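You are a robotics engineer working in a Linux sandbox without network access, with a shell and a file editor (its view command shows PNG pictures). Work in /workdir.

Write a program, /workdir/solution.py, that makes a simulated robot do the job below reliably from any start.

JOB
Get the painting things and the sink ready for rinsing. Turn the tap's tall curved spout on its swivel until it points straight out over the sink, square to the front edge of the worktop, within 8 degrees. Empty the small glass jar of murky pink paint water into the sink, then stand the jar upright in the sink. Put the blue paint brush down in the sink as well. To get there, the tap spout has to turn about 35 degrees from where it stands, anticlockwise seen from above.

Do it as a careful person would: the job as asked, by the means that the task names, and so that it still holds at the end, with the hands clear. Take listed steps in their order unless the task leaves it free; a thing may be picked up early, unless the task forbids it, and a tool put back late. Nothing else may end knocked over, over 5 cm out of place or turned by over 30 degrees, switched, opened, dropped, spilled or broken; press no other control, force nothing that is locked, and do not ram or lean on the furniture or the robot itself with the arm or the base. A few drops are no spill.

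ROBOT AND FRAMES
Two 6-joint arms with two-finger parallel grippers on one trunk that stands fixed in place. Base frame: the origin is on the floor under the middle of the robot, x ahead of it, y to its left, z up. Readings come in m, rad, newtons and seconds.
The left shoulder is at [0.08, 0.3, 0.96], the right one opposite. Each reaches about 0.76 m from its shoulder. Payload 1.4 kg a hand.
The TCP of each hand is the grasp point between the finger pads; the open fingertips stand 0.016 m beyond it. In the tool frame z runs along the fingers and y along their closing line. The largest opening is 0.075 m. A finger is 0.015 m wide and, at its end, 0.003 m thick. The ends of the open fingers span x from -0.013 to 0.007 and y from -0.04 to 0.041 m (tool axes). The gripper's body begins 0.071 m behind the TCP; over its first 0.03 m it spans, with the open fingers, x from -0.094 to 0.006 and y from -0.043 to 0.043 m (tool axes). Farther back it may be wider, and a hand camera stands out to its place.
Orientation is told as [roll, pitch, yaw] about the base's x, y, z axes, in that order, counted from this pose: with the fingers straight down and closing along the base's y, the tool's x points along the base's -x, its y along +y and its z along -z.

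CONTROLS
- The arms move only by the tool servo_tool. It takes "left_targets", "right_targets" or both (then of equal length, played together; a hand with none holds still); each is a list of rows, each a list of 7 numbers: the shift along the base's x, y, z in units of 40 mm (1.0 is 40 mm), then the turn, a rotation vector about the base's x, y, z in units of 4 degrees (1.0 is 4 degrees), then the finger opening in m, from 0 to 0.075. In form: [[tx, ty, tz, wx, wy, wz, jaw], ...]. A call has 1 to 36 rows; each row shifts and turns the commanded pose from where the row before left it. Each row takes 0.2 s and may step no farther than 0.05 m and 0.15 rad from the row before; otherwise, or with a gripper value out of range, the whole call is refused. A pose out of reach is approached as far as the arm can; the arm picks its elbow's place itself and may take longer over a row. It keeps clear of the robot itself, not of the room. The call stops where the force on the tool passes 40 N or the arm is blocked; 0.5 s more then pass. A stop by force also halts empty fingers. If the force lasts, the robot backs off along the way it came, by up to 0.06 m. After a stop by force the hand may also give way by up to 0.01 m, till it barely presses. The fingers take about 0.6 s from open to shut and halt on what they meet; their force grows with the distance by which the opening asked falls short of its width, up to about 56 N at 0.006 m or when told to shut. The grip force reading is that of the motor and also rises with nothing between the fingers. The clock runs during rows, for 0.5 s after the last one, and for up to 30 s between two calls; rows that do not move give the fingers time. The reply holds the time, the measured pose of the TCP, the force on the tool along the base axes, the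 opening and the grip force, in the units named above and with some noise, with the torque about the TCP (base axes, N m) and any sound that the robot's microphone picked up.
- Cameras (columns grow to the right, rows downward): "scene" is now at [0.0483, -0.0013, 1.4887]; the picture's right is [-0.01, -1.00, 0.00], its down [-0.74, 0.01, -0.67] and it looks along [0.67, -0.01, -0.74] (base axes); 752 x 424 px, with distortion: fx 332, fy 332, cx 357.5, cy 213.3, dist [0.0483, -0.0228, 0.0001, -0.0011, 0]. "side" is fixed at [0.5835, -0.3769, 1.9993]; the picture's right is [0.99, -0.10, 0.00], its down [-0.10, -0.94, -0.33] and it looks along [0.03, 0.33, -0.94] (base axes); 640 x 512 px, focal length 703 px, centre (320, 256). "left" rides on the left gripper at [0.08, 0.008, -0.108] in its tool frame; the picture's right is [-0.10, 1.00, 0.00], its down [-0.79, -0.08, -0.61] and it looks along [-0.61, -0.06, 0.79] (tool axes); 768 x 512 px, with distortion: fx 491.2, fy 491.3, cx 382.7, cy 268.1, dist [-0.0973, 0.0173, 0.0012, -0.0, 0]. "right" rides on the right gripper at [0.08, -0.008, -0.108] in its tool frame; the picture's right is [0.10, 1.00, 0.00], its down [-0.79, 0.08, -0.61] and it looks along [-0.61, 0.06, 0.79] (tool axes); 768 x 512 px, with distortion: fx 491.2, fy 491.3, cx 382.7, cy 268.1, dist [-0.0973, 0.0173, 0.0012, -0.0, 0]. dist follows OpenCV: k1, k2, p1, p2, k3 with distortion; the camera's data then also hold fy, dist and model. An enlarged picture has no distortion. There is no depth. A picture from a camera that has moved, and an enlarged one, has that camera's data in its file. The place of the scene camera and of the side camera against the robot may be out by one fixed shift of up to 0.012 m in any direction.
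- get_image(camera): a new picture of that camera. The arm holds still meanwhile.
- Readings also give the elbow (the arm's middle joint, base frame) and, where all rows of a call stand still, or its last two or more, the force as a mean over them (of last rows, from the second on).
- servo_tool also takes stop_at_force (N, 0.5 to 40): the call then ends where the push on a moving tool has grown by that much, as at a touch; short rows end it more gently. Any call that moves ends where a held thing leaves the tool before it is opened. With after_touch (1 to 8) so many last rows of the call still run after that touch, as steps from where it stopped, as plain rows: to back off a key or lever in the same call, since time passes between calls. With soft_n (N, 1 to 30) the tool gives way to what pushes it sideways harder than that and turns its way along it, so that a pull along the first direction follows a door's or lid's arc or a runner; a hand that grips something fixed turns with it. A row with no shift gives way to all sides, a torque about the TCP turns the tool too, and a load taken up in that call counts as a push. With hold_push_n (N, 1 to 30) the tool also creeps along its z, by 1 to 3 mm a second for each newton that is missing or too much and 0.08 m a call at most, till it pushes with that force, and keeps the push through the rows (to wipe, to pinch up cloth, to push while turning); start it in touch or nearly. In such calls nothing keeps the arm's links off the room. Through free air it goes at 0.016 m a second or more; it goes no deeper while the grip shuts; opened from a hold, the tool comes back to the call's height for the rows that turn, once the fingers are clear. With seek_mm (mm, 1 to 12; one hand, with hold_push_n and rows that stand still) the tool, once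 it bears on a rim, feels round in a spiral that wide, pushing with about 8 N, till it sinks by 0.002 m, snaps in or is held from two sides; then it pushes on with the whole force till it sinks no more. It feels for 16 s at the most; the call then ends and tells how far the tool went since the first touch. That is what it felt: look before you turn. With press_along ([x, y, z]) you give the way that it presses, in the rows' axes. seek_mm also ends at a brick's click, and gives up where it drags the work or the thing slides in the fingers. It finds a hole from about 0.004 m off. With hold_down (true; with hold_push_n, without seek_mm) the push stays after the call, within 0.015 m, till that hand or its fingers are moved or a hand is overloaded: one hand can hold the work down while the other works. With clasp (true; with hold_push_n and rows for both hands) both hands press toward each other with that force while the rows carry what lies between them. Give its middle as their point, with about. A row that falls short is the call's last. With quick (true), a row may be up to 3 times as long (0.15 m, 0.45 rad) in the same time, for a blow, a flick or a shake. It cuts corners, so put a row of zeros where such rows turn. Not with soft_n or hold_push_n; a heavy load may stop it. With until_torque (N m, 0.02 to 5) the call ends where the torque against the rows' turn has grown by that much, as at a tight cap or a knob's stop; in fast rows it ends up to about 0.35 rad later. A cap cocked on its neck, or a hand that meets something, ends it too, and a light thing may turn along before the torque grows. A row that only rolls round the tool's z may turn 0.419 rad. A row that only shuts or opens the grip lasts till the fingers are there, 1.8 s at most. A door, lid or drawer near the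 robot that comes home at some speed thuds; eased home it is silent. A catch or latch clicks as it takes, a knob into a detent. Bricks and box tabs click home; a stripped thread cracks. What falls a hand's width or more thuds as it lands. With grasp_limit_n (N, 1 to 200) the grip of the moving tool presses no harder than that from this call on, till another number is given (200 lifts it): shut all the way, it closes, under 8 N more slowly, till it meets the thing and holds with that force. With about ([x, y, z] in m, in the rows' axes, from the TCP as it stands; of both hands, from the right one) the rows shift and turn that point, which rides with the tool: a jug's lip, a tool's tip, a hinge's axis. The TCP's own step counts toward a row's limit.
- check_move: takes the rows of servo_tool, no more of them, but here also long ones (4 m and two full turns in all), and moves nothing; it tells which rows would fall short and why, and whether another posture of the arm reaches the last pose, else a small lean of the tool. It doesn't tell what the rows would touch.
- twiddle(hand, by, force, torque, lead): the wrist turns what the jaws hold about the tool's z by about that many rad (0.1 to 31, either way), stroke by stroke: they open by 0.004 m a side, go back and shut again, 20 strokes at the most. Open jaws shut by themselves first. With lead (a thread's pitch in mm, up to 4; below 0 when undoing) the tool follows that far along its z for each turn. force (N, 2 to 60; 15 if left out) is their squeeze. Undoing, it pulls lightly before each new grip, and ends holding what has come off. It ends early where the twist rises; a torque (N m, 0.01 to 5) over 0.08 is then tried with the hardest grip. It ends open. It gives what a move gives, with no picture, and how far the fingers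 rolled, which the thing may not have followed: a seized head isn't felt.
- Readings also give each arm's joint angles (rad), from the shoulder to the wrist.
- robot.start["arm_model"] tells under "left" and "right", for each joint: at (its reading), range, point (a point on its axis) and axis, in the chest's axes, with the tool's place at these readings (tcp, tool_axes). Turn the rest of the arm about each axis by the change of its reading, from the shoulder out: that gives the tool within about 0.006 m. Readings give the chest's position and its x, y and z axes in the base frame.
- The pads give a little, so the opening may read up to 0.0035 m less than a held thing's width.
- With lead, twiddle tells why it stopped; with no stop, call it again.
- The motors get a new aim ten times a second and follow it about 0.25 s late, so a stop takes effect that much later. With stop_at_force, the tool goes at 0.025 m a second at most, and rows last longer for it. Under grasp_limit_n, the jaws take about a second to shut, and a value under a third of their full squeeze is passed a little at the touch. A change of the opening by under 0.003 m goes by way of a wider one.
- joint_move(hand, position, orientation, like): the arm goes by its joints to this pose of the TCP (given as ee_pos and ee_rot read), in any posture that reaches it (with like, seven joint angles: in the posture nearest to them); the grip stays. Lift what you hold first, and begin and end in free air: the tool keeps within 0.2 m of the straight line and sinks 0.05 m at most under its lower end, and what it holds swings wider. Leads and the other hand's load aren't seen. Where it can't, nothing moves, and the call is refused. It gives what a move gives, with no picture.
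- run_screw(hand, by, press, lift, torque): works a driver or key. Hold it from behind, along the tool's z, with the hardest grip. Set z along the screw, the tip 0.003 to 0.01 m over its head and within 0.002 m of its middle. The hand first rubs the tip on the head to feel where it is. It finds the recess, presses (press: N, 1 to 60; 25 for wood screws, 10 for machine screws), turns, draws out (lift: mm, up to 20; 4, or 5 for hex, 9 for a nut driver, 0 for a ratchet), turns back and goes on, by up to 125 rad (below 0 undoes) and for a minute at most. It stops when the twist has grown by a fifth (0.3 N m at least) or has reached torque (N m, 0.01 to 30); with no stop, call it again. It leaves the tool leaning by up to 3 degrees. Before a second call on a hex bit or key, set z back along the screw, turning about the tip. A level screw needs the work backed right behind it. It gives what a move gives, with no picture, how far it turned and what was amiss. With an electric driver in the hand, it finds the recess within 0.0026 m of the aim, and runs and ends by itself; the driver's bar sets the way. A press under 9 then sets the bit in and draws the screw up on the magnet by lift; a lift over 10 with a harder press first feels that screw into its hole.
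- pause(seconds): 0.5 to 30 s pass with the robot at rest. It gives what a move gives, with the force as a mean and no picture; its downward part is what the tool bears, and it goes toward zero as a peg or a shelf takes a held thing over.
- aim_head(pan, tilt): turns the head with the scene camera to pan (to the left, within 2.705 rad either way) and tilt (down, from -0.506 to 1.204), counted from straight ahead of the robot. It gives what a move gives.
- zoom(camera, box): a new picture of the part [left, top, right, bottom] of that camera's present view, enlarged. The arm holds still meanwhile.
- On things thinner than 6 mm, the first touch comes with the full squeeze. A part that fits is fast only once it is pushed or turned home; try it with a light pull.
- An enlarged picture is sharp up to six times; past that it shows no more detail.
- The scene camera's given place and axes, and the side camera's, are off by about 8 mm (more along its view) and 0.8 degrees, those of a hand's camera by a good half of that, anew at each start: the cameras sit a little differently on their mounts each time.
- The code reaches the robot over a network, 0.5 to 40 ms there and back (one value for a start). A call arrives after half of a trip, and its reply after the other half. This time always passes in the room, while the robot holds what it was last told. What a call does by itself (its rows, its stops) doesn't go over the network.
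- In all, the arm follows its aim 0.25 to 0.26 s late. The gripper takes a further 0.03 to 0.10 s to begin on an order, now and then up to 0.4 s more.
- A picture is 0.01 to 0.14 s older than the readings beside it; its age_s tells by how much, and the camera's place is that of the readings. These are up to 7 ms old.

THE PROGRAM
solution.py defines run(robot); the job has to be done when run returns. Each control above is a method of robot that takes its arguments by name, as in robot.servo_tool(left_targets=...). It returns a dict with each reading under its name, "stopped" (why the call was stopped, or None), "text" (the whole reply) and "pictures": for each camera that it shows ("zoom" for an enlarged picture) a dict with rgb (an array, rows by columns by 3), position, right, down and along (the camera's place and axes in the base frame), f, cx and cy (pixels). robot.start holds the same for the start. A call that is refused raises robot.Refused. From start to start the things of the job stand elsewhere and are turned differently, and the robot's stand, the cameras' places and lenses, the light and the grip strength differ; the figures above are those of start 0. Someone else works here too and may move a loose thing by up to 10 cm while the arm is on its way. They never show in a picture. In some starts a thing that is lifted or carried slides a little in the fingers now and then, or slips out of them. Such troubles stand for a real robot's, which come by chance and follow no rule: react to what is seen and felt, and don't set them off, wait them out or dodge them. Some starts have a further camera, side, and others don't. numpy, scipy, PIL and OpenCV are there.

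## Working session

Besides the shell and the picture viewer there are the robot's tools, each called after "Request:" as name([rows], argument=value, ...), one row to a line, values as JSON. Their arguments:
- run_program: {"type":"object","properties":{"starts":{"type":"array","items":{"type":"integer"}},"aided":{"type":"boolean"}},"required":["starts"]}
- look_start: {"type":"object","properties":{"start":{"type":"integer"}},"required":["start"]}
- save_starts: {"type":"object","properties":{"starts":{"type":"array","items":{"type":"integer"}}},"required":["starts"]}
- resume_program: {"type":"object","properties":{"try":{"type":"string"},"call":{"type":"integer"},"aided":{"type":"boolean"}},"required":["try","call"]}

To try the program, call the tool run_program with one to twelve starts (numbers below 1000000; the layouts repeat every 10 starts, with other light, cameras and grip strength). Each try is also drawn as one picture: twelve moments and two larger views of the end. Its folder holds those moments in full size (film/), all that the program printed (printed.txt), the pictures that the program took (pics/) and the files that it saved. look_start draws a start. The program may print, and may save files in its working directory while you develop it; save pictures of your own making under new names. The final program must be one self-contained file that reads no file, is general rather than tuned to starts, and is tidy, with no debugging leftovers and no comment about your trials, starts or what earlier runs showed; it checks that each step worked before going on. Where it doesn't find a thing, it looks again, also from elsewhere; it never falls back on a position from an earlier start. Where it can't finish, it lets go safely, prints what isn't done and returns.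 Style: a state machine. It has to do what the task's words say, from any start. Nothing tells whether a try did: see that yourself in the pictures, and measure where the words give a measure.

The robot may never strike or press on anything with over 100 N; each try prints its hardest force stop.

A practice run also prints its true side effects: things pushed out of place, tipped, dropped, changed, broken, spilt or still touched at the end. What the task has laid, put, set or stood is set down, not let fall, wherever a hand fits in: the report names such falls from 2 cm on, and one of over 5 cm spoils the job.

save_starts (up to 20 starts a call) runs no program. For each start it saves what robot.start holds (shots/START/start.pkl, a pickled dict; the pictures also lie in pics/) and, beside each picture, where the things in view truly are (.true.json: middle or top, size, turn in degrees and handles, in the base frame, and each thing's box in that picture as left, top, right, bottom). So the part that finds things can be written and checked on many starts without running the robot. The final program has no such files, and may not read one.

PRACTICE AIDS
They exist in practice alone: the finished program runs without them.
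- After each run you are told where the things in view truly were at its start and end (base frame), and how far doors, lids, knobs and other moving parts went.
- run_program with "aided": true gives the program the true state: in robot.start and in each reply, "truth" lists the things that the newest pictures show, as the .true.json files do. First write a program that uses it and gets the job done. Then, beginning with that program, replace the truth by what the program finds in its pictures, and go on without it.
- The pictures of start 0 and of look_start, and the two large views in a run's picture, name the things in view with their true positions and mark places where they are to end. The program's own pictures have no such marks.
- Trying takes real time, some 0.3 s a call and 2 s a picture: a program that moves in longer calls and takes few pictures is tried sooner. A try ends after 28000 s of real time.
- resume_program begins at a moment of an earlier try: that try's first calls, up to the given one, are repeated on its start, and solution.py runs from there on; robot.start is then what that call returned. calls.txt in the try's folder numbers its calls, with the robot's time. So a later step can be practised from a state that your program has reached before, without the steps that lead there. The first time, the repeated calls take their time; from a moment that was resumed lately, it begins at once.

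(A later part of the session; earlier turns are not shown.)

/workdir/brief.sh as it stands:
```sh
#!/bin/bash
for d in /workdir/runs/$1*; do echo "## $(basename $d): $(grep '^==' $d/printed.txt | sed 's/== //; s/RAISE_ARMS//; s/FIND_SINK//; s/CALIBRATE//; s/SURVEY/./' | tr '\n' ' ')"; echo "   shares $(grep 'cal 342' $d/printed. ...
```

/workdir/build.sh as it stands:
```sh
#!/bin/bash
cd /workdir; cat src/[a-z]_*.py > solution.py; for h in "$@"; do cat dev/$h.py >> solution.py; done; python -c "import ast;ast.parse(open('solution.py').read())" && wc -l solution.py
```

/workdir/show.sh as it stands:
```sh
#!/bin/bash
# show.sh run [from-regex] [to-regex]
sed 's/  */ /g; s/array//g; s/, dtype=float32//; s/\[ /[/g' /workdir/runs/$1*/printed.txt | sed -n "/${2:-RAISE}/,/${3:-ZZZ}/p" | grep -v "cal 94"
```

```bash
cd /workdir && cat src/e_robot.py src/f_plans.py
```

```text
# ---------------------------------------------------------------------------------------------
# The head and the arms
# ---------------------------------------------------------------------------------------------

class Setback(Exception):
    """A step did not work out."""


class Head:
    """The head camera. Its error is the shift and turn that take it into the sink's frame."""

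    TILT = 0.74
    AHEAD = np.array([-0.65, 0, 0, 0, 0, 0])
    DOUBT = np.diag([0.06, 0.2, 0.012, 0.018, 0.018, 0.03]) ** 2

    def __init__(self, robot):
        self.robot = robot
        self.pan = self.error = self.whole = None

    @property
    def base(self):
        return self.error[:3] * [1, 1, 0]

    def aim(self, pan):
        """Turn the head and calibrate it against the sink. False if the sink is not made out."""
        if pan != self.pan:
            self.robot.aim_head(pan=float(pan), tilt=self.TILT)
            self.robot.pause(seconds=0.5)
            view = self._picture()
            error, _, share = calibrate(view.nudged, view.whiteness(), SINK_OUTLINE, self.AHEAD, self.DOUBT)
            self.pan = None
            if share > 0.81:
                self.pan, self.error, self.whole = pan, error, view.nudged(error)
        return pan == self.pan

    def _picture(self):
        return View(self.robot.get_image(camera="scene")["pictures"]["scene"])

    def look(self):
        return self._picture().nudged(self.error)

    def zoom(self, point, radius):
        pixels = np.clip(self.whole.project(point + radius * ALL_WAYS), 0, self.whole.rgb.shape[1::-1])
        box = [int(edge) for edge in (*pixels.min(0), *pixels.max(0))]
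        return View(self.robot.zoom(camera="scene", box=box)["pictures"]["zoom"]).nudged(self.error)


class Arm:
    """One arm. Its error holds six joint offsets, the base's place, and its camera's shift and turn."""

    DOUBT = np.diag([0.012, 0.01, 0.015, 0.045, 0.025, 0.05, 0.018, 0.015, 0.004] + [0.006] * 3 + [0.005] * 3) ** 2
    DRIFT = np.diag([0.002] * 6 + [0.001] * 3 + [0.0002] * 6) ** 2
    PARKED = np.array([-0.9, -0.7, 1.9, 1.2, np.pi / 2, 0.0])
    BRISK, GENTLE, STEADY, SLOW = 0.03, 0.015, 0.01, 0.005

    def __init__(self, robot, side):
        self.robot, self.side = robot, side
        self.model = Kinematics(robot.start["arm_model"][side], np.array(robot.start["chest position"]))
        self.error, self.doubt, self.good_views = np.zeros(15), self.DOUBT, 0
        self._read(robot.start)
        self.command = self.goal = self.joints
        self.jaw = self.opening = self.first_gap = OPEN
        self.weight, self.load = 0.0, np.zeros((0, 4))
        view, (position, axes) = View(robot.start["pictures"][side]), self.reading
        self.camera = view.placed(axes.T @ (view.position - position), axes.T @ view.axes)

    def _read(self, reply):
        axes = Rotation.from_euler("xyz", reply[f"{self.side}_ee_rot"]).as_matrix() @ FINGERS_DOWN
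        self.reading = np.array(reply[f"{self.side}_ee_pos"]), axes
        self.gap = reply[f"{self.side}_finger_gap"]

    # Where the arm truly is.

    @property
    def joints(self):
        return self.model.inverse(*self.reading)

    @property
    def pose(self):
        return self.pose_at(self.joints, self.error)

    @property
    def shoulder(self):
        return self.model.base + self.error[6:9]

    @property
    def calibrated(self):
        return self.good_views >= 4

    @property
    def holds(self):
        return len(self.load) > 0 and self.gap > 0.002

    @property
    def hand(self):
        return np.vstack([hand_balls(self.gap), self.load])

    def pose_at(self, joints, error):
        position, axes = self.model.forward(joints + error[:6])
        return position + error[6:9], axes

    def joints_for(self, position, axes):
        return self.model.inverse(position - self.error[6:9], axes) - self.error[:6]

    def balls(self, joints, hand):
        middles, radii = self.model.balls(joints + self.error[:6], hand)
        return middles + self.error[6:9], radii

    def clearance(self, joints, room, hand):
        middles, radii = self.balls(joints, hand)
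        from_trunk = length((middles - self.error[6:9])[..., :2]) - TRUNK_RADIUS
        return (np.minimum(room.distance(middles), from_trunk) - radii).min(-1)

    # Looking.

    def view_at(self, view, joints, error):
        (position, axes), mount = self.pose_at(joints, error), self.camera.nudged(error[9:])
        return view.placed(position + axes @ mount.position, axes @ mount.axes)

    def look(self):
        view = View(self.robot.get_image(camera=self.side)["pictures"][self.side])
        axes = view.axes @ self.camera.axes.T
        self.reading = view.position - axes @ self.camera.position, axes
        return self.view_at(view, self.joints, self.error)

    def hidden_pixels(self):
        return finger_mask(self.camera.nudged(self.error[9:]), self.gap)

    def calibrate_camera(self, view):
        """Learn from the fingers in a picture how the camera sits on the hand."""
        self._learn(lambda error: self.camera.nudged(error[9:]), view.whiteness(), finger_outline(self.gap))

    def calibrate_joints(self, view):
        """Learn from the sink in a picture, just taken, where the arm truly is."""
        joints, image = self.joints, np.where(self.hidden_pixels(), np.nan, view.whiteness())
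        self.good_views += self._learn(lambda error: self.view_at(view, joints, error), image, SINK_OUTLINE)

    def _learn(self, place, image, outline):
        error, doubt, share = calibrate(place, image, outline, self.error, self.doubt + self.DRIFT)
        if share > 0.7:
            self.error, self.doubt = error, doubt
        return share > 0.7

    # Moving.

    def _play(self, postures, **options):
        positions, axes = self.model.forward(np.vstack([self.command, postures]))
        spins = np.degrees(turn_vector(axes[1:] @ np.swapaxes(axes[:-1], 1, 2)))
        rows = np.column_stack([np.diff(positions, axis=0) / 0.04, spins / 4, [self.jaw] * len(spins)]).tolist()
        for first in range(0, len(rows), 36):
            reply = self.robot.servo_tool(**{f"{self.side}_targets": rows[first:first + 36]}, **options)
            self.command = postures[first:first + 36][-1]
            self._read(reply)
            if reply["stopped"]:
                self.command = self.goal = self.joints
                raise Setback(reply["stopped"])

    def move(self, postures, pace, weight=None):
        """Move through postures, easing in and out, with pace as the step of a row.

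        The joints are soft, so they are led by as much as the weight in the hand pulls them back.
        """
        postures = np.vstack([self.goal, postures])
        positions, axes = self.model.forward(postures)
        legs = np.max([length(np.diff(positions, axis=0)), np.abs(np.diff(postures, axis=0)).max(1) / 3.5,
                       length(turn_vector(axes[1:] @ np.swapaxes(axes[:-1], 1, 2))) / 3.5], axis=0)
        marks = np.r_[0, np.cumsum(legs + 1e-9)]
        part = np.cumsum(np.convolve(np.ones(int(np.ceil(marks[-1] / pace))), [1, 1, 1, 0, 0]))
        part = part / part[-1]
        steps = np.transpose([np.interp(part * marks[-1], marks, joint) for joint in postures.T])
        old_lead = self.command - self.goal - self.weight * self.model.sag(self.goal)
        weights = self.weight + part * (0 if weight is None else weight - self.weight)
        self.goal, self.weight = steps[-1], weights[-1]
        self._play(steps + times(weights, self.model.sag(steps)) + times(1 - part, old_lead))

    def follow(self, positions, axes, pace=GENTLE, weight=None):
        """Move in straight lines through one pose or several."""
        position, now = self.pose_at(self.goal, self.error)
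        positions, axes = np.vstack([position, positions]), np.vstack([[now], np.reshape(axes, (-1, 3, 3))])
        marks, fine = np.arange(len(positions)), np.arange(1, 8 * len(positions) - 7) / 8
        positions = np.transpose([np.interp(fine, marks, axis) for axis in positions.T])
        self.move(self.joints_for(positions, Slerp(marks, Rotation.from_matrix(axes))(fine).as_matrix()), pace, weight)

    def settle(self, within=0.0015, most=0.05):
        """Lead the joints against their friction, by most rad at the most, till the hand is at its goal."""
        start = self.command
        for _ in range(4):
            if length(self.pose[0] - self.pose_at(self.goal, self.error)[0]) < within:
                break
            command = np.clip(self.command + 0.75 * (self.goal - self.joints), start - most, start + most)
            self._play(self.command + times([0.3, 0.6, 0.85, 1, 1], command - self.command))

    def grip(self, force=200):
        self.jaw = 0.0
        self._play([self.command] * 5, grasp_limit_n=force)
        self.first_gap = self.gap

    def open(self, opening=None):
        """Open the fingers so wide, or else as wide as they were before they gripped."""
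        self.weight, self.load = 0.0, np.zeros((0, 4))
        self.jaw = self.opening = opening or self.opening
        self._play([self.command] * 5)

    def travel(self, goal, room):
        """Go to a posture by a smooth way round whatever is in the room."""
        start, part, rng = self.goal, np.linspace(0, 1, 31), np.random.default_rng(0)

        def way(bows):
            return start + times(part, goal - start) + np.sin(np.pi * np.outer(part, [1, 2])) @ bows.reshape(-1, 2, 6)

        def score(bows):
            joints = way(bows)
            cramped = (np.maximum(1 - self.clearance(joints, room, self.hand) / 0.06, 0) ** 4
                       + np.maximum(1 - self.model.slack(joints) / 0.1, 0) ** 4)
            return -cramped.sum(1) - 0.3 * (bows ** 2).sum(1)

        for spread in (0.15, 0.3, 0.5):
            guesses = np.linspace(0, spread, 60)[:, None] * rng.standard_normal((60, 12))
            joints = way(evolve(score, guesses, 30, rng)[0])[0]
            clear, slack = self.clearance(joints, room, self.hand), self.model.slack(joints)
            if clear.min() > min(0.015, *clear[[0, -1]]) - 0.003 and slack.min() >= min(0.01, *slack[[0, -1]]):
                return self.move(joints[1:], self.BRISK)
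        raise Setback(f"the {self.side} arm has no free way")

    def rise(self):
        """Lift the camera straight up, leaning the hand no more than the wrist needs."""
        position, axes = self.pose
        camera, sideways = position + axes @ self.camera.position, np.cross(position - self.shoulder, UP)
        cameras = camera + times(np.linspace(0, max(1.2 - camera[2], 0), 13)[np.r_[0, 0:13]], UP)
        leant = turn(times(np.linspace(0, 1.4, 71), unit(sideways))) @ axes
        positions = cameras[:, None] - leant @ self.camera.position
        slack = self.model.slack(self.joints_for(positions, np.broadcast_to(leant, (14, 71, 3, 3))))
        least = np.minimum(slack, 0.1).argmax(1)
        self.follow(positions[np.arange(14), least], leant[least])

    def lower(self, room):
        """Lower the hand straight down till what it holds rests on whatever is under it."""
        position, axes = self.pose
        positions = position - times(np.arange(0, 0.5, 0.005), UP)
        free = self.clearance(self.joints_for(positions, axes), room, self.hand) > -0.015
        self.follow(positions[free.argmin()], axes, self.SLOW, weight=0.0)

    def park(self, room):
        if not np.allclose(self.goal, self.PARKED):
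            self.travel(self.PARKED, room)
            self.open(OPEN)


# ---------------------------------------------------------------------------------------------
# Planning
# ---------------------------------------------------------------------------------------------

@dataclass(eq=False)
class Way:
    """Poses for one hand to take in turn. At an ease of 1 it keeps 15 mm and 0.1 rad to spare."""

    arm: Arm
    positions: np.ndarray
    axes: np.ndarray
    ease: float
    worth: float

    def __getitem__(self, index):
        return self.positions[index], self.axes[index]

    @property
    def first_joints(self):
        return self.arm.joints_for(*self[0])

    def shifted(self, shift):
        return replace(self, positions=self.positions + shift)

    def liked(self, more):
        return replace(self, worth=self.worth + more)

    def reordered(self, order):
        return replace(self, positions=self.positions[order], axes=self.axes[order])

    def leading_to(self, *later):
        """The same way, judged together with those that have to follow it."""
        ways = (self, *later)
        return replace(self, ease=min(way.ease for way in ways), worth=sum(way.worth for way in ways))


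def best_way(arm, room, positions, axes, hand, liking=0.0):
    """The best of many ways, given as arrays of ways by poses."""
    axes = np.broadcast_to(axes, (*positions.shape, 3))
    joints = arm.joints_for(positions, axes)
    ease = arm.model.slack(joints).min(1) / 0.1
    within = ease > 0
    if within.any():
        ease[within] = np.minimum(ease[within], arm.clearance(joints[within], room, hand).min(1) / 0.015)
    worth = liking - 4 * np.exp(-1.5 * ease) - 0.3 * np.abs(np.diff(joints, axis=1)).max((1, 2)) ** 2
    best = worth.argmax()
    return Way(arm, positions[best], axes[best], ease[best], worth[best])


def choose(ways, purpose):
    possible = [way for way in ways if way.ease > 0.4]
    if not possible:
        raise Setback(f"no hand can {purpose}")
    return max(possible, key=lambda way: way.worth)


def lookouts(arm, room, points, rng):
    """Safe postures high over the worktop, and which of the points the hand camera shows in each."""
    joints = rng.uniform([-0.3, -0.5, 0.8, -0.2, 0.7, -1.7], [0.9, 0.9, 2.2, 1.4, 2.4, 1.7], (1500, 6))
    joints = joints[(arm.clearance(joints, room, arm.hand) > 0.08) & (arm.pose_at(joints, arm.error)[0][:, 2] < 1.25)]
    free = 1.0 - arm.hidden_pixels()

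    def shown(view):
        pixels = view.project(points)
        in_sight = (points[:, 2] > FLOOR_Z) | (inside_bowl(view.on_level(pixels, DECK_Z), BOWL_TOP) > 0)
        return view.shows(points, 30) & (sample(free, pixels) > 0.5) & in_sight

    return joints, np.array([shown(arm.view_at(arm.camera, posture, arm.error)) for posture in joints])


def plan_search(arm, room, rng):
    """A few postures whose pictures together show the most of the bowl, the worktop and the spout."""
    floor = np.column_stack(combinations(np.linspace(-0.15, 0.15, 13), np.linspace(-0.19, 0.19, 15), [FLOOR_Z]))
    top = np.column_stack(combinations(np.linspace(-0.3, 0.1, 9), np.linspace(-0.6, 0.6, 25), [WORKTOP_Z]))
    spout = np.vstack([spout_line(angle) for angle in (-0.6, 0.0, 0.6)])
    joints, shown = lookouts(arm, room, np.vstack([floor, top[inside_bowl(top, BOWL_TOP) < 0], spout]), rng)
    for _ in range(4):
        best = shown.sum(1).argmax()
        shown = shown & ~shown[best]
        yield joints[best]


def plan_calibration(arm, room, rng):
    """The posture whose picture of the sink tells the most about the arm's errors."""
    joints, shown = lookouts(arm, room, SINK_OUTLINE.points, rng)

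    def gain(k):
        pixels, normals = SINK_OUTLINE.in_view(arm.view_at(arm.camera, joints[k], arm.error))
        views = [arm.view_at(arm.camera, joints[k], arm.error + 1e-5 * step) for step in np.eye(15)]
        effect = np.array([((view.project(SINK_OUTLINE.points) - pixels) * normals).sum(1)[shown[k]] for view in views])
        information = np.linalg.slogdet(np.eye(15) + arm.doubt @ effect @ effect.T / 1e-9)[1]
        return information - length(joints[k] - arm.joints)

    return joints[max(np.argsort(-shown.sum(1))[:60], key=gain)]


def plan_withdrawal(arm, room):
    """Poses that draw the open fingers off whatever lies between them, upward if there is room."""
    position, axes = arm.pose
    ways = -heading(np.radians(np.arange(-90, 91, 10)))[:, [1, 2, 0]] @ axes.T
    return best_way(arm, room, position + times([0.05, 0.075, 0.1], ways[:, None]), axes, arm.hand, ways[:, 2])


def plan_swing(arm, room):
    """Poses: before the nozzle, round it along its arc as far toward straight as the arm can, and off it."""
    skew, lean, height, short, left_over = combinations(np.radians([-15, 0, 15]), np.radians(np.arange(70, 121, 5)),
                                                        [0.014, 0.03], np.linspace(0, 0.009, 4), np.linspace(0, 0.7, 8))
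    angles = np.linspace(room.spout, left_over * room.spout, 8, axis=1)[:, np.r_[0, 0:8, 7]]
    nozzle = TAP - 2 * BEND_RADIUS * heading(angles) + times(NOZZLE_Z + height[:, None], UP)
    yaw = bearing(nozzle - arm.shoulder) + skew[:, None]
    positions = nozzle - times(np.r_[0.06, np.zeros(8), 0.06] + short[:, None], heading(yaw))
    liking = -1.0 * (left_over > 0) - 2 * left_over - 200 * short - 0.1 * (np.abs(lean - np.pi / 2) + np.abs(skew))
    return best_way(arm, room, positions, tool_axes(yaw, lean[:, None]), palm_balls(OPEN), liking)


def pinch_poses(rims, yaw, side, heights, lean=PINCH_LEAN):
    """Poses astride a jar's left (side 1) or right (-1) wall, with the fingertips at heights over the rim."""
    tips = [0.013, side * 0.028, 0] + times(heights, [0, -side * np.tan(PINCH_BANK), 1])
    axes = tool_axes(yaw, lean, side * PINCH_BANK)
    return rims + apply(turn(times(yaw, UP)), tips) - FINGERTIP * axes[..., 2], axes


def pinched_jar(side, lean=PINCH_LEAN):
    """The jar in tool axes."""
    position, axes = pinch_poses(0.0, 0.0, side, -PINCH_DEPTH, lean)
    return Jar(-position @ axes, UP @ axes)


def plan_jar_pick(arm, room, side):
    """Poses: looking down on the rim, just over it, astride the wall, and lifted."""
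    rim, (yaw, steeper) = room.jar.rim, combinations(np.radians(np.arange(-120, 121, 5)), [0.3, 0.2, 0.1, 0.0])
    poses = pinch_poses(rim + times([0, 0, 0, 0.03], UP), yaw[:, None], side, [0.035, 0.018] + [-PINCH_DEPTH] * 2,
                        PINCH_LEAN - np.outer(steeper, [1, 0, 0, 0]))
    liking = 4 * steeper - 0.1 * np.abs(yaw - bearing(rim - arm.shoulder))
    return best_way(arm, room.without_jar(), *poses, hand_balls(PINCH_GAP), liking)


def plan_pour(arm, room, pick, side):
    """Poses: five that carry the jar from its pick over the bowl, and ten that tip it away from the fingers."""
    room, jar, rng = room.without_jar(), pinched_jar(side), np.random.default_rng(0)
    hand, (position, axes) = np.vstack([hand_balls(0.01), jar.balls()]), pick[-1]

    def way(guesses):
        """A guess gives the rim's place and the swing before and after tipping, and a skew of the lip."""
        over, end = np.moveaxis(guesses[:, :8].reshape(-1, 2, 4) * [0.1, 0.15, 0.05, 1.5] + [0, 0, 1.03, 0], 1, 0)
        part = np.linspace(0.2, 1, 5)
        rims = times(1 - part, position + axes @ jar.rim) + times(part, over[:, None, :3])
        upright = turn(times(np.outer(over[:, 3], part), UP)) @ axes
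        carry = arm.joints_for(rims - upright @ jar.rim, upright)
        hinge = heading(bearing(axes @ jar.rim) + np.pi / 2 + 0.5 * guesses[:, 8])
        tipped = turn(times(end[:, 3], UP)) @ turn(POUR_TILT * hinge) @ axes
        tip = np.linspace(carry[:, -1], arm.joints_for(end[:, :3] - tipped @ jar.rim, tipped), 11, axis=1)
        return np.hstack([carry, tip[:, 1:]])

    def judge(joints):
        positions, turned = arm.pose_at(joints, arm.error)
        mouth = turned @ jar.axis
        lip = positions + turned @ jar.rim + RIM_RADIUS * unit(np.cross(mouth, np.cross(mouth, UP)))
        aim = np.minimum(inside_bowl(lip, BOWL_TOP), inside_bowl(lip + 0.06 * mouth, BOWL_TOP))
        pouring = np.minimum((aim - 0.05) / 0.035, (length(lip - positions) - 0.05) / 0.007)
        ease = np.min([arm.model.slack(joints) / 0.1, arm.clearance(joints, room, hand) / 0.015,
                       np.where(mouth[..., 2] < 0.9, pouring, np.inf)], axis=(0, 2))
        height = np.average(lip[..., 2], axis=1, weights=0.3 + np.exp(-4 * mouth[..., 2] ** 2))
        return ease, -4 * np.exp(-1.5 * ease) - 8 * height - 0.05 * np.ptp(joints, axis=1).sum(1)

    guesses = rng.uniform(-1, 1, (1500, 9))
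    for rounds, keep in ((0, 150), (30, 70), (50, 1)):
        guesses = evolve(lambda crowd: judge(way(crowd))[1], guesses, rounds, rng)[:keep]
    return Way(arm, *arm.pose_at(way(guesses)[0], arm.error), *np.ravel(judge(way(guesses))))


def plan_jar_stand(arm, room, side, lean=PINCH_LEAN):
    """Poses: over a spot of the bowl's floor that leaves room for the brush, just over it, down, and off."""
    x, y, yaw = combinations(np.linspace(-0.09, 0.1, 9), np.linspace(-0.14, 0.14, 13),
                             np.radians(np.arange(-110, 111, 10)))
    foot = np.column_stack([x, y, 0 * x + FLOOR_Z])
    flat = length(foot - DRAIN) > DRAIN_RADIUS + JAR_RADIUS + 0.014
    poses = pinch_poses(foot[flat, None] + times(JAR_HEIGHT + np.array([0.08, 0.025, 0, 0]), UP), yaw[flat, None],
                        side, [-PINCH_DEPTH] * 3 + [0.03], lean)
    liking = 2 * np.minimum(length(foot[flat] - [-0.05, 0.03, FLOOR_Z]), 0.2)
    return best_way(arm, room.without_jar(), *poses, hand_balls(PINCH_GAP), liking)


def brush_poses(points, axes, heights):
    """Where the TCP is when the fingertips are at these heights over points of a level surface."""
    tips = np.array(list(itertools.product((-0.007, FINGER_EDGE), (-0.006, 0.006), [FINGERTIP])))
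    down = points - 0.012 * axes[:, :, 2] * [1, 1, 0] - times((axes[:, 2] @ tips.T).min(1), UP)
    return down[:, None] + times(heights, UP), axes[:, None]


def plan_brush_pick(arm, room, brush, lean):
    """Poses: over the brush, just over it, round its middle, and lifted."""
    flip, bank = combinations([0, np.pi], np.radians(np.arange(-24, 25, 4)))
    poses = brush_poses(brush.middle, tool_axes(brush.direction + flip, lean, bank), [0.08, 0.02, 0, 0.04])
    return best_way(arm, room, *poses, palm_balls(BRUSH_GAP), -6 * bank ** 2 - 0.3 * lean ** 2)


def plan_brush_lay(arm, room, lean):
    """Poses: over a free place of the bowl's floor, just over it, down, and off."""
    x, y, yaw, bank = combinations(np.linspace(-0.09, 0.06, 7), np.linspace(-0.14, 0.14, 11),
                                   np.radians(np.arange(-105, 106, 15)), np.radians(np.arange(-30, 31, 10)))
    middle = np.column_stack([x, y, 0 * x + FLOOR_Z])
    line = middle[:, None] + times(np.linspace(-0.5, 0.5, 9) * BRUSH_LENGTH, heading(yaw)[:, None])
    free = (room.distance(line + 0.03 * UP).min(1) > 0.029) & (length(middle - DRAIN) > DRAIN_RADIUS + 0.015)
    liking = -1.5 * bank ** 2 - 0.6 * (line[..., 0].min(1) < -0.045)
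    poses = brush_poses(middle[free], tool_axes(yaw[free], lean, bank[free]), [0.07, 0.018, 0, 0.06])
    return best_way(arm, room, *poses, palm_balls(BRUSH_GAP), liking[free])


def plan_brush_move(arms, room, brush):
    """A pick and a lay that take the brush to the sink or, if that is awkward, first to a place between the hands."""
    edge = [(WORKTOP_FRONT + DECK_FRONT) / 2, np.mean([arm.shoulder[1] for arm in arms]), WORKTOP_Z]
    grips = list(itertools.product(arms, np.radians([-12, 0, 12, 24, 34, 42])))
    picks = [plan_brush_pick(arm, room, brush, lean) for arm, lean in grips]
    relays = [plan_brush_pick(arm, room, Brush(np.array(edge), np.pi / 2), lean) for arm, lean in grips]
    lays = [plan_brush_lay(arm, room, lean) for arm, lean in grips]
    onward = max(map(Way.leading_to, relays, lays), key=lambda way: way.worth)
    options = {pick.leading_to(lay): lay for pick, lay in zip(picks, lays)}
    options.update({pick.leading_to(relay, onward).liked(-0.5): relay for pick, relay in zip(picks, relays)})
    pick = choose(options, "take the brush")
    return pick, options[pick]
```

```bash
cd /workdir && cat dev/hooks.py dev/exp_fault.py dev/views.py; ls dev; ls runs | tail -20
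```

```text
# ---- development hooks ----
np.set_printoptions(precision=1, suppress=True, linewidth=220)
_N = [0]; _fit = fit_rim
def _wrap(owner, name, after=None, before=None):
    f = owner[name] if isinstance(owner, dict) else getattr(owner, name)
    def g(*a, **k):
        if before: before(*a, **k)
        r = f(*a, **k)
        if after: after(r, *a, **k)
        return r
    owner.__setitem__(name, g) if isinstance(owner, dict) else setattr(owner, name, g)
class _Robot:
    def __init__(s, r): s.r = r; s.start = r.start; s.Refused = r.Refused
    def __getattr__(s, n):
        def f(**k):
            _N[0] += 1
            return getattr(s.r, n)(**k)
        return f
_KNOWN = ('t', 'text', 'pictures', 'stopped', 'chest position', 'chest axes', 'head pan, tilt', 'truth')
def _rd(r, a, reply):
    if not hasattr(a, 'command'): return
    extra = {k: v for k, v in reply.items() if k not in _KNOWN and not k.startswith(("left_", "right_")) and "allow" not in k}
    print(f"   #{_N[0]} t{reply['t']:.0f} {a.side[0]} at", a.pose[0] * 1e3, 'miss', (a.pose[0] - a.pose_at(a.goal, a.error)[0]) * 1e3, 'qlag', ((a.command - a.joints - a.weight * a.model.sag(a.goal)) * 1e3).astype(int), ''.join('-0+'[int(d) + 1] for d in a._dir),
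          'F', np.array(reply[a.side + '_ft_force']).round().astype(int), f"gap {a.gap*1e3:.1f} {reply[a.side + '_gripper_force']}", str(reply["stopped"] or "")[:70], {k: v for k, v in extra.items() if "stopped" not in k} or "")
def _pl(a, postures, **k):
    a._dir = getattr(a, '_dir', np.zeros(6))
    for d in np.diff(np.vstack([a.command, postures]), axis=0): a._dir = np.where(np.abs(d) > 3e-4, np.sign(d), a._dir)
_wrap(Arm, '_play', before=_pl)
_wrap(Arm, '_read', _rd)
for _s in State:
    if _s is not State.DONE: _wrap(Job, _s.name.lower(), before=lambda j, n=_s.name: print('==', n))
_wrap(globals(), 'calibrate', lambda r, place, im, o, e, d: print(f'   #{_N[0]} cal {len(o.points)} share {r[2]:.2f}', r[0] * 1e3, 'moved', (place(r[0]).position - place(e).position) * 1e3))
_wrap(globals(), 'fit_rim', lambda r, v, g, s, **k: print(f'   #{_N[0]} rim', None if r is None else (r * 1e3, (r - g) * 1e3, rim_scorer(v, g, 0.0003)(r[None]) * 100)))
_wrap(globals(), 'find_brush', lambda r, v: print(f'   #{_N[0]} brush', r and (r.middle * 1e3, round(np.degrees(r.direction)))))
_wrap(globals(), 'find_spout', lambda r, v: print(f'   #{_N[0]} spout', r if r is None else round(np.degrees(r), 1)))
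_wrap(globals(), 'choose', lambda r, w, p: print('   choose', p, r.arm.side, round(r.ease, 2), round(r.worth, 2), 'lean', round(np.degrees(np.arccos(-r.axes[0][2, 2]))), 'bank', round(np.degrees(np.arcsin(r.axes[0][2, 1])))))
_wrap(globals(), 'fit_brush', lambda r, v, b: print(f'   #{_N[0]} fitb', None if r is None else r * 1e3))
_wrap(globals(), 'shows_water', lambda r, v, b: print(f'   #{_N[0]} water', r))
_VIEWS = []
def _keep(kind):
    def f(v, *a, **k):
        d = dict(v.__dict__); d['rgb'] = cv2.imencode('.png', v.rgb)[1]; _VIEWS.append((kind, _N[0], d, [dict(x.__dict__) if isinstance(x, (Jar, Brush)) else x for x in a]))
    return f
for _n in ('fit_rim', 'find_brush', 'find_spout', 'fit_brush', 'shows_water'): _wrap(globals(), _n, before=_keep(_n))
def run(robot):
    import pickle
    try:
        Job(_Robot(robot)).run()
    finally:
        pickle.dump(_VIEWS, open('views.pkl', 'wb'))
        print(' ' * 2500)

_once = [True]; _empty = Job.empty_jar
def _faulty(self):
    if _once:
        _once.pop()
        k = round(self.head.base[1] * 20)
        if k in (0, 4): self.arm.weight = FULL_WEIGHT; return State.STAND_JAR
        if k == 2: self.arm.follow(*self.pour[5:9])
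        self.arm.open(); raise Setback('TEST DROP')
    return _empty(self)
Job.empty_jar = _faulty
import pickle,glob,sys,cv2,numpy as np
sys.path.insert(0,'/workdir')
S={}
exec(''.join(open(f).read() for f in sorted(glob.glob('/workdir/src/[a-z]_*.py'))),S)
globals().update({k:v for k,v in S.items() if not k.startswith('__')})
np.set_printoptions(precision=1,suppress=True,linewidth=200)
def views(run):
    out=[]
    for kind,n,d,a in pickle.load(open(f'/workdir/runs/{run}/views.pkl','rb')):
        v=View.__new__(View); v.__dict__.update(d); v.rgb=cv2.imdecode(d['rgb'],1); out.append((kind,n,v,a))
    return out
def runs(pat): return [p.split('/')[-2] for p in sorted(glob.glob(f'/workdir/runs/{pat}/views.pkl'))]
def is_hand(v): return v.position[2]<1.35
def sheet(ims,cols,path='/workdir/v/a.png'):
    h=max(i.shape[0] for i in ims);w=max(i.shape[1] for i in ims)
    M=np.zeros((h*((len(ims)+cols-1)//cols),w*cols,3),np.uint8)
    for k,i in enumerate(ims): M[k//cols*h:k//cols*h+i.shape[0],k%cols*w:k%cols*w+i.shape[1]]=i
    cv2.imwrite(path,M[...,::-1])
D.pkl
E.pkl
F.pkl
G.pkl
exp1.py
exp_fault.py
exp_lift.py
exp_pinch.py
fake.py
held.py
hooks.py
hooks_hold.py
hooks_pics.py
kin.py
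lib.py
obs.pkl
piv.py
plan0.py
reg.py
run1.py
run2.py
run3.py
see.py
sol_009.py
sol_011.py
t1.py
t10.py
t11.py
t12.py
t13.py
t14.py
t15.py
t16.py
t17.py
t18.py
t19.py
t2.py
t20.py
t21.py
t3.py
t30.py
t31.py
t32.py
t33.py
t34.py
t35.py
t36.py
t37.py
t38.py
t39.py
t4.py
t40.py
t41.py
t42.py
t43.py
t44.py
t5.py
t6.py
t7.py
t8.py
t9.py
util.py
views.py
014_start35
014_start38
015_start41
015_start42
015_start43
015_start44
015_start45
015_start46
015_start47
015_start48
015_start49
015_start50
015_start51
015_start54
016_start0
016_start2
016_start3
016_start4
016_start49
016_start8
```

```bash
cd /workdir && bash build.sh && cp -r src src_016 && bash brief.sh 016 'spout|rim|water' | cut -c1-1500
```

```text
1394 solution.py
## 016_start0:   .  .  . TURN_SPOUT . TURN_SPOUT . PICK_JAR STAND_JAR . PICK_BRUSH LAY_BRUSH . 
   shares 0.96 0.96 0.92 0.83 0.70 0.86 0.90 0.94 0.89 0.79 
 #12 spout -35.0; #13 rim [-269. , 88.9, 1005. ], [0.5, 0.2, 0. ], [100.]; #25 spout -35.0; #26 rim [-269. , 88.9, 1005. ], [0.7, 0.4, 0. ], [100.]; #38 spout -35.0; #39 rim [-268.8, 89.3, 1005. ], [0.8, 1. , 0. ], [100.]; choose reach the spout right 3.28 -0.11 lean 100 bank 0; #55 spout 7.5; #56 rim [-268.9, 89. , 1005. ], [0.7, 0.5, 0. ], [100.]; choose reach the spout right 2.58 -0.15 lean 90 bank 0; #70 spout 3.0; #71 rim [-268.9, 89. , 1005. ], [0.7, 0.4, 0. ], [100.]; #74 rim [-269.4, 93.4, 1004.9], [-0.4, 4.4, -0.1], [99.1]; #82 water True; #93 spout 3.0; #94 rim None; #95 rim [-65.5, 132.6, 835. ], [0.7, -7.4, 0. ], [100.]; #117 spout 3.0; #118 rim None; #119 rim [-65.4, 132.6, 835. ], [0.1, 0.1, 0. ], [100.];
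## 016_start2:   .  .  . TURN_SPOUT . PICK_JAR RECOVER . SEARCH GIVE_UP 
   shares 0.93 0.95 0.89 0.82 0.93 0.89 0.83 0.80 0.85 0.85 0.95 0.93 
EMPTY_JAR: TEST DROP
Not seen to be done: empty the jar into the sink; stand the jar in the sink; put the brush in the sink
#76 t212 r {'heard': 'thud'}
 #12 spout -35.0; #13 rim [-268.6, -179.9, 1005. ], [2.1, 2.1, 0. ], [100.]; #25 spout -35.0; #26 rim [-268.7, -179.8, 1005. ], [1.8, 2.3, 0. ], [100.]; #38 spout -35.0; #39 rim [-268.7, -179.8, 1005. ], [2. , 2.1, 0. ], [100.]; choose reach the spout right 1.38 -1.9 lean 115 bank 0; #56 spout -4.0; #57 rim [-268.7, -179.8, 1005. ], [1.9, 2.1, 0. ], [100.]; #60 rim [-266.9, -178.3, 1002.8], [1.8, 1.6, -2.2], [99.2]; #68 water True; #79 spout -4.0; #80 rim None; #81 rim None; #82 rim None; #87 rim None; #88 rim None; #93 rim None; #94 rim None; #95 rim None; #97 rim None; #97 rim None; #99 rim None; #103 rim None; #103 rim None; #107 rim None; #107 rim None; #111 rim None; #111 rim None; #113 rim None; #113 rim None;
## 016_start3:   .  .  . TURN_SPOUT . PICK_JAR RECOVER . PICK_BRUSH LAY_BRUSH . 
   shares 0.97 0.96 0.90 0.94 0.92 0.85 0.83 0.96 0.90 0.77 
EMPTY_JAR: TEST DROP
#68 t183 r {'heard': 'thud'}
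 #12 spout -35.0; #13 rim [-267.1, 197. , 1005. ], [-1.1, 2.5, 0. ], [100.]; #25 spout -35.0; #26 rim [-267.1, 197. , 1005. ], [-1.1, 2.3, 0. ], [100.]; #38 spout -35.0; #39 rim [-267.1, 197. , 1005. ], [-1. , 2.7, 0. ], [100.]; choose reach the spout right 3.28 -0.11 lean 100 bank 0; #53 spout -0.5; #54 rim [-267.1, 197.2, 1005. ], [-1. , 2.4, 0. ], [100.]; #57 rim [-266.9, 199.6, 1004.4], [0.2, 2.4, -0.6], [99.5]; #65 water True; #74 spout -0.5; #75 rim None; #76 rim [-120.1, 29.5, 835. ], [-120.1, 29.5, 0. ], [49.6]; #101 spout -0.5; #102 rim [-120.2, 29.5, 835. ], [-0.1, 0. , 0. ], [52.];
## 016_start4:   .  .  . TURN_SPOUT . PICK_JAR STAND_JAR . PICK_BRUSH LAY_BRUSH . 
   shares 0.96 0.96 0.84 0.61 0.65 0.83 0.85 0.89 0.71 0.72 0.93 0.71 
 #12 spout -35.0; #13 rim [-277. , 132.9, 1005. ], [0.2, -2. , 0. ], [97.1]; #29 spout -35.0; #30 rim [-277., 133., 1005.], [0.3, -2. , 0. ], [97.]; #42 spout -35.0; #43 rim [-277. , 132.9, 1005. ], [-0.1, -1.9, 0. ], [97.1]; choose reach the spout left 3.17 -0.16 lean 105 bank 0; #60 spout -3.0; #61 rim [-277. , 132.9, 1005. ], [0.2, -1.9, 0. ], [97.1]; #64 rim [-278.3, 133.6, 1004.5], [-1.4, 0.6, -0.5], [98.4]; #72 water True; #85 spout -3.0; #86 rim [-87.5, 29.6, 835. ], [2.5, 6.2, 0. ], [90.4]; #108 spout -3.0; #109 rim [-87.6, 29.7, 835. ], [-0. , 0.2, 0. ], [87.9];
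## 016_start49:   .  .  . TURN_SPOUT . PICK_JAR RECOVER . PICK_JAR RECOVER . PICK_JAR RECOVER . PICK_JAR RECOVER . PICK_JAR RECOVER . PICK_JAR RECOVER . PICK_JAR RECOVER . GIVE_UP 
   shares 0.93 0.93 0.87 0.89 0.76 0.89 0.95 0.75 0.92 0.94 
EMPTY_JAR: TEST DROP
PICK_JAR: no hand can take the jar
PICK_JAR: no hand can take the jar
PICK_JAR: no hand can take the jar
PICK_JAR: no hand can take the jar
PICK_JAR: no hand can take the jar
PICK_JAR: no hand can take the jar
Not seen to be done: empty the jar into the sink; put the brush in the sink
#71 t189 r {'heard': 'thud, thud'}
 #12 spout -34.5; #13 rim [-272.9, -14.1, 1005. ], [3.4, 2.8, 0. ], [100.]; #25 spout -34.5; #26 rim [-272.9, -14.1, 1005. ], [3.4, 2.8, 0. ], [100.]; #38 spout -34.5; #39 rim [-272.9, -14.1, 1005. ], [3.3, 2.6, 0. ], [100.]; choose reach the spout right 3.14 -0.07 lean 90 bank 0; #55 spout 0.0; #56 rim [-272.9, -14.1, 1005. ], [3.4, 2.7, 0. ], [100.]; #59 rim [-270.5, -10.4, 1006.2], [2.4, 3.7, 1.2], [98.7]; #67 water True; #77 spout 0.0; #78 rim [103.3, 163.1, 835. ], [10. , -1.6, 0. ], [81.]; #80 spout 0.0; #81 rim [103.4, 163.3, 835. ], [9.8, -1.7, 0. ], [81.]; #83 spout 0.0; #84 rim [103.4, 163.3, 835. ], [9.7, -1.7, 0. ], [81.6]; #86 spout 0.0; #87 rim [103.4, 163.3, 835. ], [10.4, -1.4, 0. ], [81.9]; #89 spout 0.0; #90 rim [103.4, 163.3, 835. ], [10. , -1.6, 0. ], [81.9]; #92 spout 0.0; #93 rim [103.4, 163.3, 835. ], [10.5, -1.5, 0. ], [82.5]; #95 spout 0.0; #96 rim [103.5, 163.3, 835. ], [10.4, -2. , 0. ], [82.8];
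## 016_start8:   .  .  . TURN_SPOUT . TURN_SPOUT . PICK_JAR RECOVER . SEARCH GIVE_UP 
   shares 0.96 0.96 0.88 0.83 0.90 0.77 0.78 0.75 0.90 0.87 0.91 0.91 
EMPTY_JAR: TEST DROP
Not seen to be done: empty the jar into the sink; stand the jar in the sink; put the brush in the sink
#91 t252 r {'heard': 'thud'}
 #12 spout -35.0; #13 rim [-268.7, -96.8, 1005. ], [0.7, 1. , 0. ], [94.4]; #25 spout -35.0; #26 rim [-268.7, -96.8, 1005. ], [0.8, 1.2, 0. ], [94.3]; #38 spout -35.0; #39 rim [-268.7, -96.8, 1005. ], [0.8, 1. , 0. ], [94.6]; choose reach the spout left 1.77 -4.07 lean 115 bank 0; #55 spout -16.0; #56 rim [-268.7, -96.8, 1005. ], [0.8, 1.1, 0. ], [94.5]; choose reach the spout right 3.24 -0.12 lean 100 bank 0; #71 spout -1.0; #72 rim [-268.7, -96.8, 1005. ], [0.8, 1.1, 0. ], [94.4]; #75 rim [-268.7, -93.6, 1005. ], [0. , 3.2, -0. ], [99.3]; #83 water True; #94 spout -1.0; #95 rim None; #96 rim None; #97 rim None; #102 rim None; #103 rim None; #108 rim None; #109 rim None; #111 rim None; #111 rim None; #113 rim None; #117 rim None; #117 rim None; #121 rim None; #121 rim None; #123 rim None; #125 rim None; #125 rim None; #127 rim None;
```

```bash
cd /workdir && bash show.sh 016_start0 TURN_SPOUT PICK_JAR | cut -c1-220; ls runs/016_start0 runs/016_start0/pics | head -70
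```

```text
== TURN_SPOUT
 choose reach the spout right 3.28 -0.11 lean 100 bank 0
 #40 t106 r at [18.2 88.2 1132.1] miss [-3.9 -2.9 3.1] qlag [1 20 -19 -1 -2 4] ++--++ F [-6 -3 -1] gap 75.1 0.1 
 #41 t109 r at [77.3 106.4 1135.7] miss [-2.1 -2.6 6.7] qlag [1 15 -13 11 -1 4] ++-+++ F [-7 -3 -2] gap 75.1 0.1 
 #42 t110 r at [78.7 107.3 1131.3] miss [-0.7 -1.7 2.3] qlag [3 17 -20 21 0 4] ++-+-+ F [-6 -1 -1] gap 75.1 0.0 
 #43 t116 r at [78.2 111.9 1129.4] miss [-1.1 2.9 0.4] qlag [-1 12 -9 5 6 1] ++-+-+ F [-4 -1 0] gap 22.8 17.1 
 #44 t123 r at [41.4 25.9 1128.9] miss [-3.6 25.9 -0.1] qlag [-24 -6 2 10 56 -16] --+--+ F [5 4 1] gap 22.8 18.9 
 #45 t124 r at [41.9 21. 1128.7] miss [-3.1 21. -0.3] qlag [-37 -8 3 14 89 -27] --+++- F [-1 3 1] gap 22.8 18.7 
 #46 t126 r at [41.5 11.5 1128.4] miss [-3.5 11.4 -0.6] qlag [-44 0 -1 1 102 -31] --+++- F [-6 4 0] gap 22.8 18.7 
 #47 t128 r at [42. 2.7 1128.2] miss [-3. 2.6 -0.8] qlag [-42 9 -8 -13 109 -35] -+--+- F [-10 4 0] gap 22.8 18.5 
 #48 t129 r at [45.8 -25.2 1128.3] miss [0.8 -25.2 -0.7] qlag [-17 18 -15 -23 53 -24] -+--+- F [-5 0 0] gap 22.8 18.6 
 #49 t132 r at [45.6 -22.8 1128.6] miss [-0.2 2.4 0.3] qlag [-3 0 1 -1 1 -1] +-++-+ F [3 1 1] gap 22.8 18.9 
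 #50 t133 r at [45.5 -23. 1128.5] miss [-0.3 2.2 0.2] qlag [-2 0 1 -4 1 -2] +-++-+ F [2 0 1] gap 74.7 0.0 
 #51 t136 r at [-10.7 -11.4 1120.8] miss [3.6 -2. -8.2] qlag [1 -15 10 -18 -8 0] +-+--+ F [6 1 1] gap 74.7 0.1 
== SURVEY
 #52 t144 r at [-491.1 -233.4 1089.9] miss [1.6 -2.8 4.4] qlag [4 -11 19 1 4 12] --++-- F [0 -1 3] gap 74.7 0.2 
 #53 t145 r at [-491.1 -233.4 1089.8] miss [1.6 -2.8 4.3] qlag [4 -12 19 0 4 12] --++-- F [0 -1 1] gap 74.7 0.0 
 #55 spout 7.5
 #56 rim (([-268.9, 89. , 1005. ]), ([0.7, 0.5, 0. ]), ([100.]))
 #56 brush (([-273.9, 322.6, 910. ]), -69)
== TURN_SPOUT
 choose reach the spout right 2.58 -0.15 lean 90 bank 0
 #57 t153 r at [-16.6 -19. 1131.1] miss [-3.8 -2.7 2.1] qlag [3 17 -15 -2 1 -5] ++--+- F [-5 -1 -1] gap 74.7 0.0 
 #58 t155 r at [43.4 -23.8 1135.1] miss [-3.2 0.9 6.1] qlag [-3 15 -12 10 -6 -5] -+-+-- F [-6 -1 -2] gap 74.7 0.2 
 #59 t157 r at [45.2 -24.8 1131.5] miss [-1.4 0. 2.5] qlag [-4 17 -7 0 -10 -9] -+-+-- F [-4 -1 -1] gap 74.7 0.0 
 #60 t162 r at [46. -24.6 1130.9] miss [-0.6 0.2 1.9] qlag [-1 15 -7 1 0 -7] -+-+-- F [-4 -1 0] gap 22.5 17.0 
 #61 t164 r at [44.6 -14.3 1131.4] miss [-0.3 -14.3 2.4] qlag [17 8 -7 2 -16 -5] ++--++ F [-1 -2 0] gap 22.5 17.4 
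 #62 t166 r at [44.1 -10. 1131.1] miss [-0.9 -10. 2.1] qlag [21 12 -11 5 -42 -8] ++-+-- F [-3 -2 -2] gap 22.5 17.4 
 #63 t167 r at [44.3 -2.2 1130.9] miss [-0.7 -2.2 1.9] qlag [18 13 -9 5 -49 -12] ++-+-- F [-4 -2 1] gap 22.7 17.4 
 #64 t169 r at [44.6 -4.9 1131.8] miss [0.4 -2.7 0.9] qlag [3 0 1 0 -2 0] --+-++ F [1 0 1] gap 22.7 17.4 
 #65 t171 r at [44.6 -4.4 1131.7] miss [0.3 -2.2 0.8] qlag [3 0 3 -3 0 0] --+-++ F [2 0 1] gap 75.3 0.1 
 #66 t173 r at [-11.4 6.1 1121.2] miss [3.3 -0.1 -7.8] qlag [3 -16 11 -16 4 -5] +-+-+- F [5 1 1] gap 75.3 0.1 
== SURVEY
 #67 t180 r at [-490.3 -231.7 1089. ] miss [2.4 -1. 3.6] qlag [-1 -8 14 0 9 13] --++-+ F [0 0 2] gap 75.3 0.0 
 #68 t182 r at [-490.3 -231.7 1089. ] miss [2.4 -1. 3.5] qlag [0 -9 15 0 11 14] --++-+ F [0 0 3] gap 75.3 0.1 
 #70 spout 3.0
 #71 rim (([-268.9, 89. , 1005. ]), ([0.7, 0.4, 0. ]), ([100.]))
 #71 brush (([-274. , 322.6, 910. ]), -69)
== PICK_JAR
runs/016_start0:
calls.txt
film
film.png
pics
printed.txt
solution.py
views.pkl

runs/016_start0/pics:
000_left.json
000_left.png
000_right.json
000_right.png
000_scene.json
000_scene.png
000_side.json
000_side.png
010_scene.json
010_scene.png
013_scene.json
013_scene.png
014_scene.json
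014_scene.png
015_zoom.json
015_zoom.png
016_zoom.json
016_zoom.png
019_left.json
019_left.png
022_left.json
022_left.png
025_left.json
025_left.png
028_left.json
028_left.png
032_scene.json
032_scene.png
033_zoom.json
033_zoom.png
034_zoom.json
034_zoom.png
037_right.json
037_right.png
040_right.json
040_right.png
043_right.json
043_right.png
046_right.json
046_right.png
050_scene.json
050_scene.png
051_zoom.json
051_zoom.png
052_zoom.json
052_zoom.png
072_scene.json
072_scene.png
073_zoom.json
073_zoom.png
074_zoom.json
074_zoom.png
090_scene.json
090_scene.png
091_zoom.json
091_zoom.png
092_zoom.json
092_zoom.png
096_right.json
096_right.png
```

```bash
cd /workdir && cat dev/t44.py dev/fake.py dev/t40.py; cat dev/lib.py | head -40
```

```text
from fake import *
from multiprocessing import Pool
import sys
def best(arms,room):
    o=[]
    for arm,s in itertools.product(arms,(1,-1)):
        pick=plan_jar_pick(arm,room,s)
        if pick.ease<=0: continue
        st=ST[arm.side,s]
        if st.ease>0: o.append((pick.ease,pick.leading_to(plan_pour(arm,room,pick,s),st).ease))
        else: o.append((pick.ease,-1))
        if o[-1][1]>0.9: break
    if not o or max(x[0] for x in o)<0.4: return '.'
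    e=max(x[1] for x in o); return '#' if e>0.9 else '+' if e>0.4 else 'p'
def one(k):
    global ST
    arms,room,brush=setup(k); room.spout=0.0; ST={(a.side,s):plan_jar_stand(a,room,s) for a in arms for s in(1,-1)}; j=room.jar.rim; L=[]
    for x,x2 in zip(np.linspace(0.11,-0.12,5),np.linspace(-0.21,-0.29,5)):
        L.append(''.join(best(arms,replace(room,jar=Jar(np.array([x,y,FLOOR_Z+JAR_HEIGHT]),UP))) for y in np.linspace(0.16,-0.16,7))+' '+
          (''.join(best(arms,replace(room,jar=Jar(np.array([x2,j[1]+y,1.005]),UP))) for y in np.linspace(0.1,-0.1,5)) if 0 else ''))
    return L
R=Pool(2).map(one,[0,1,2,3,4,6])
for i in range(5): print(' | '.join(r[i] for r in R))
from lib import *
class FakeRobot:
    def __init__(s,k): s.start=start(k)
def setup(k):
    r=FakeRobot(k); c=sinkc(k); T=truth(k); arms=[Arm(r,h) for h in('left','right')]
    for a in arms: a.error[6:9]=-c
    j=np.array(T['rinse jar']['centre'])-c; j[2]=1.005; b=np.array(T['blue wash brush']['centre'])-c; b[2]=0.91
    my=T['mug']['centre'][1]-c[1] if 'mug' in T else b[1]+0.3
    room=Room(np.radians(-35),[(-0.1,-0.65,1.12,0.23),(0.04,my+0.15,1.17,0.24)],Jar(j,UP))
    return arms,room,Brush(b,np.radians(T['blue wash brush']['yaw']))
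from fake import *
import sys,time
from multiprocessing import Pool
def one(k):
    arms,room,brush=setup(k); room.spout=0.0; res=[]; t=time.time()
    for arm,s in itertools.product(arms,(1,-1)):
        jar=pinched_jar(s); pick=plan_jar_pick(arm,room,s); stand=plan_jar_stand(arm,room,s)
        if min(pick.ease,stand.ease)<0.4: continue
        P=plan_pour(arm,room,pick,s); q=arm.joints_for(*P[:]); ax=P.axes@jar.axis; lip=P.positions+P.axes@jar.rim+RIM_RADIUS*unit(np.cross(ax,np.cross(ax,UP)))
        Q=np.degrees(q[[4,-1]]-arm.model.zero)[:,2:].round().astype(int); tilt=np.degrees(np.arccos(ax[:,2].clip(-1,1))); i=(tilt>55).argmax()
        rim=stand.positions[2]+stand.axes[2]@jar.rim
        r2=replace(room,jar=Jar(rim,UP))
        b=max((plan_brush_pick(a,r2,brush,l).leading_to(plan_brush_lay(a,r2,l)) for a in arms for l in np.radians([-12,0,12,24,34,42])),key=lambda w:w.worth)
        b2=max(plan_brush_lay(a,r2,l).ease for a in arms for l in np.radians([12,24,34,42]))
        res.append((pick.worth+P.worth+stand.worth,f'{arm.side[0]} s{s} ease {pick.ease:.1f} {P.ease:.1f} {stand.ease:.1f} lip {(lip[i]*1e3).astype(int)}{(lip[-1]*1e3).astype(int)} to {np.degrees(bearing(ax[[i,-1]])).round()} i{i} q {Q[0]}{Q[1]} stand {(rim[:2]*1e3).astype(int)} brush {b.arm.side[0]} {b.ease:.1f} {b.worth:.1f} {b2:.1f}'))
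    return f'{k} t{time.time()-t:.0f}\n'+'\n'.join(f'   {w:.2f} {s}' for w,s in sorted(res)[::-1][:3])
print('\n'.join(Pool(2).map(one,range(10))))
import glob
exec(compile(''.join(open(f).read() for f in sorted(glob.glob('/workdir/src/[a-z]_*.py'))),'/workdir/build.py','exec'))
from util import loadpic,start,truth,save,poly,dots,grid,pickle,json
import time
np.set_printoptions(precision=1,suppress=True,linewidth=200)
def sinkc(s): return np.array([*truth(s)['sink bowl inside']['top'][:2],0])
```

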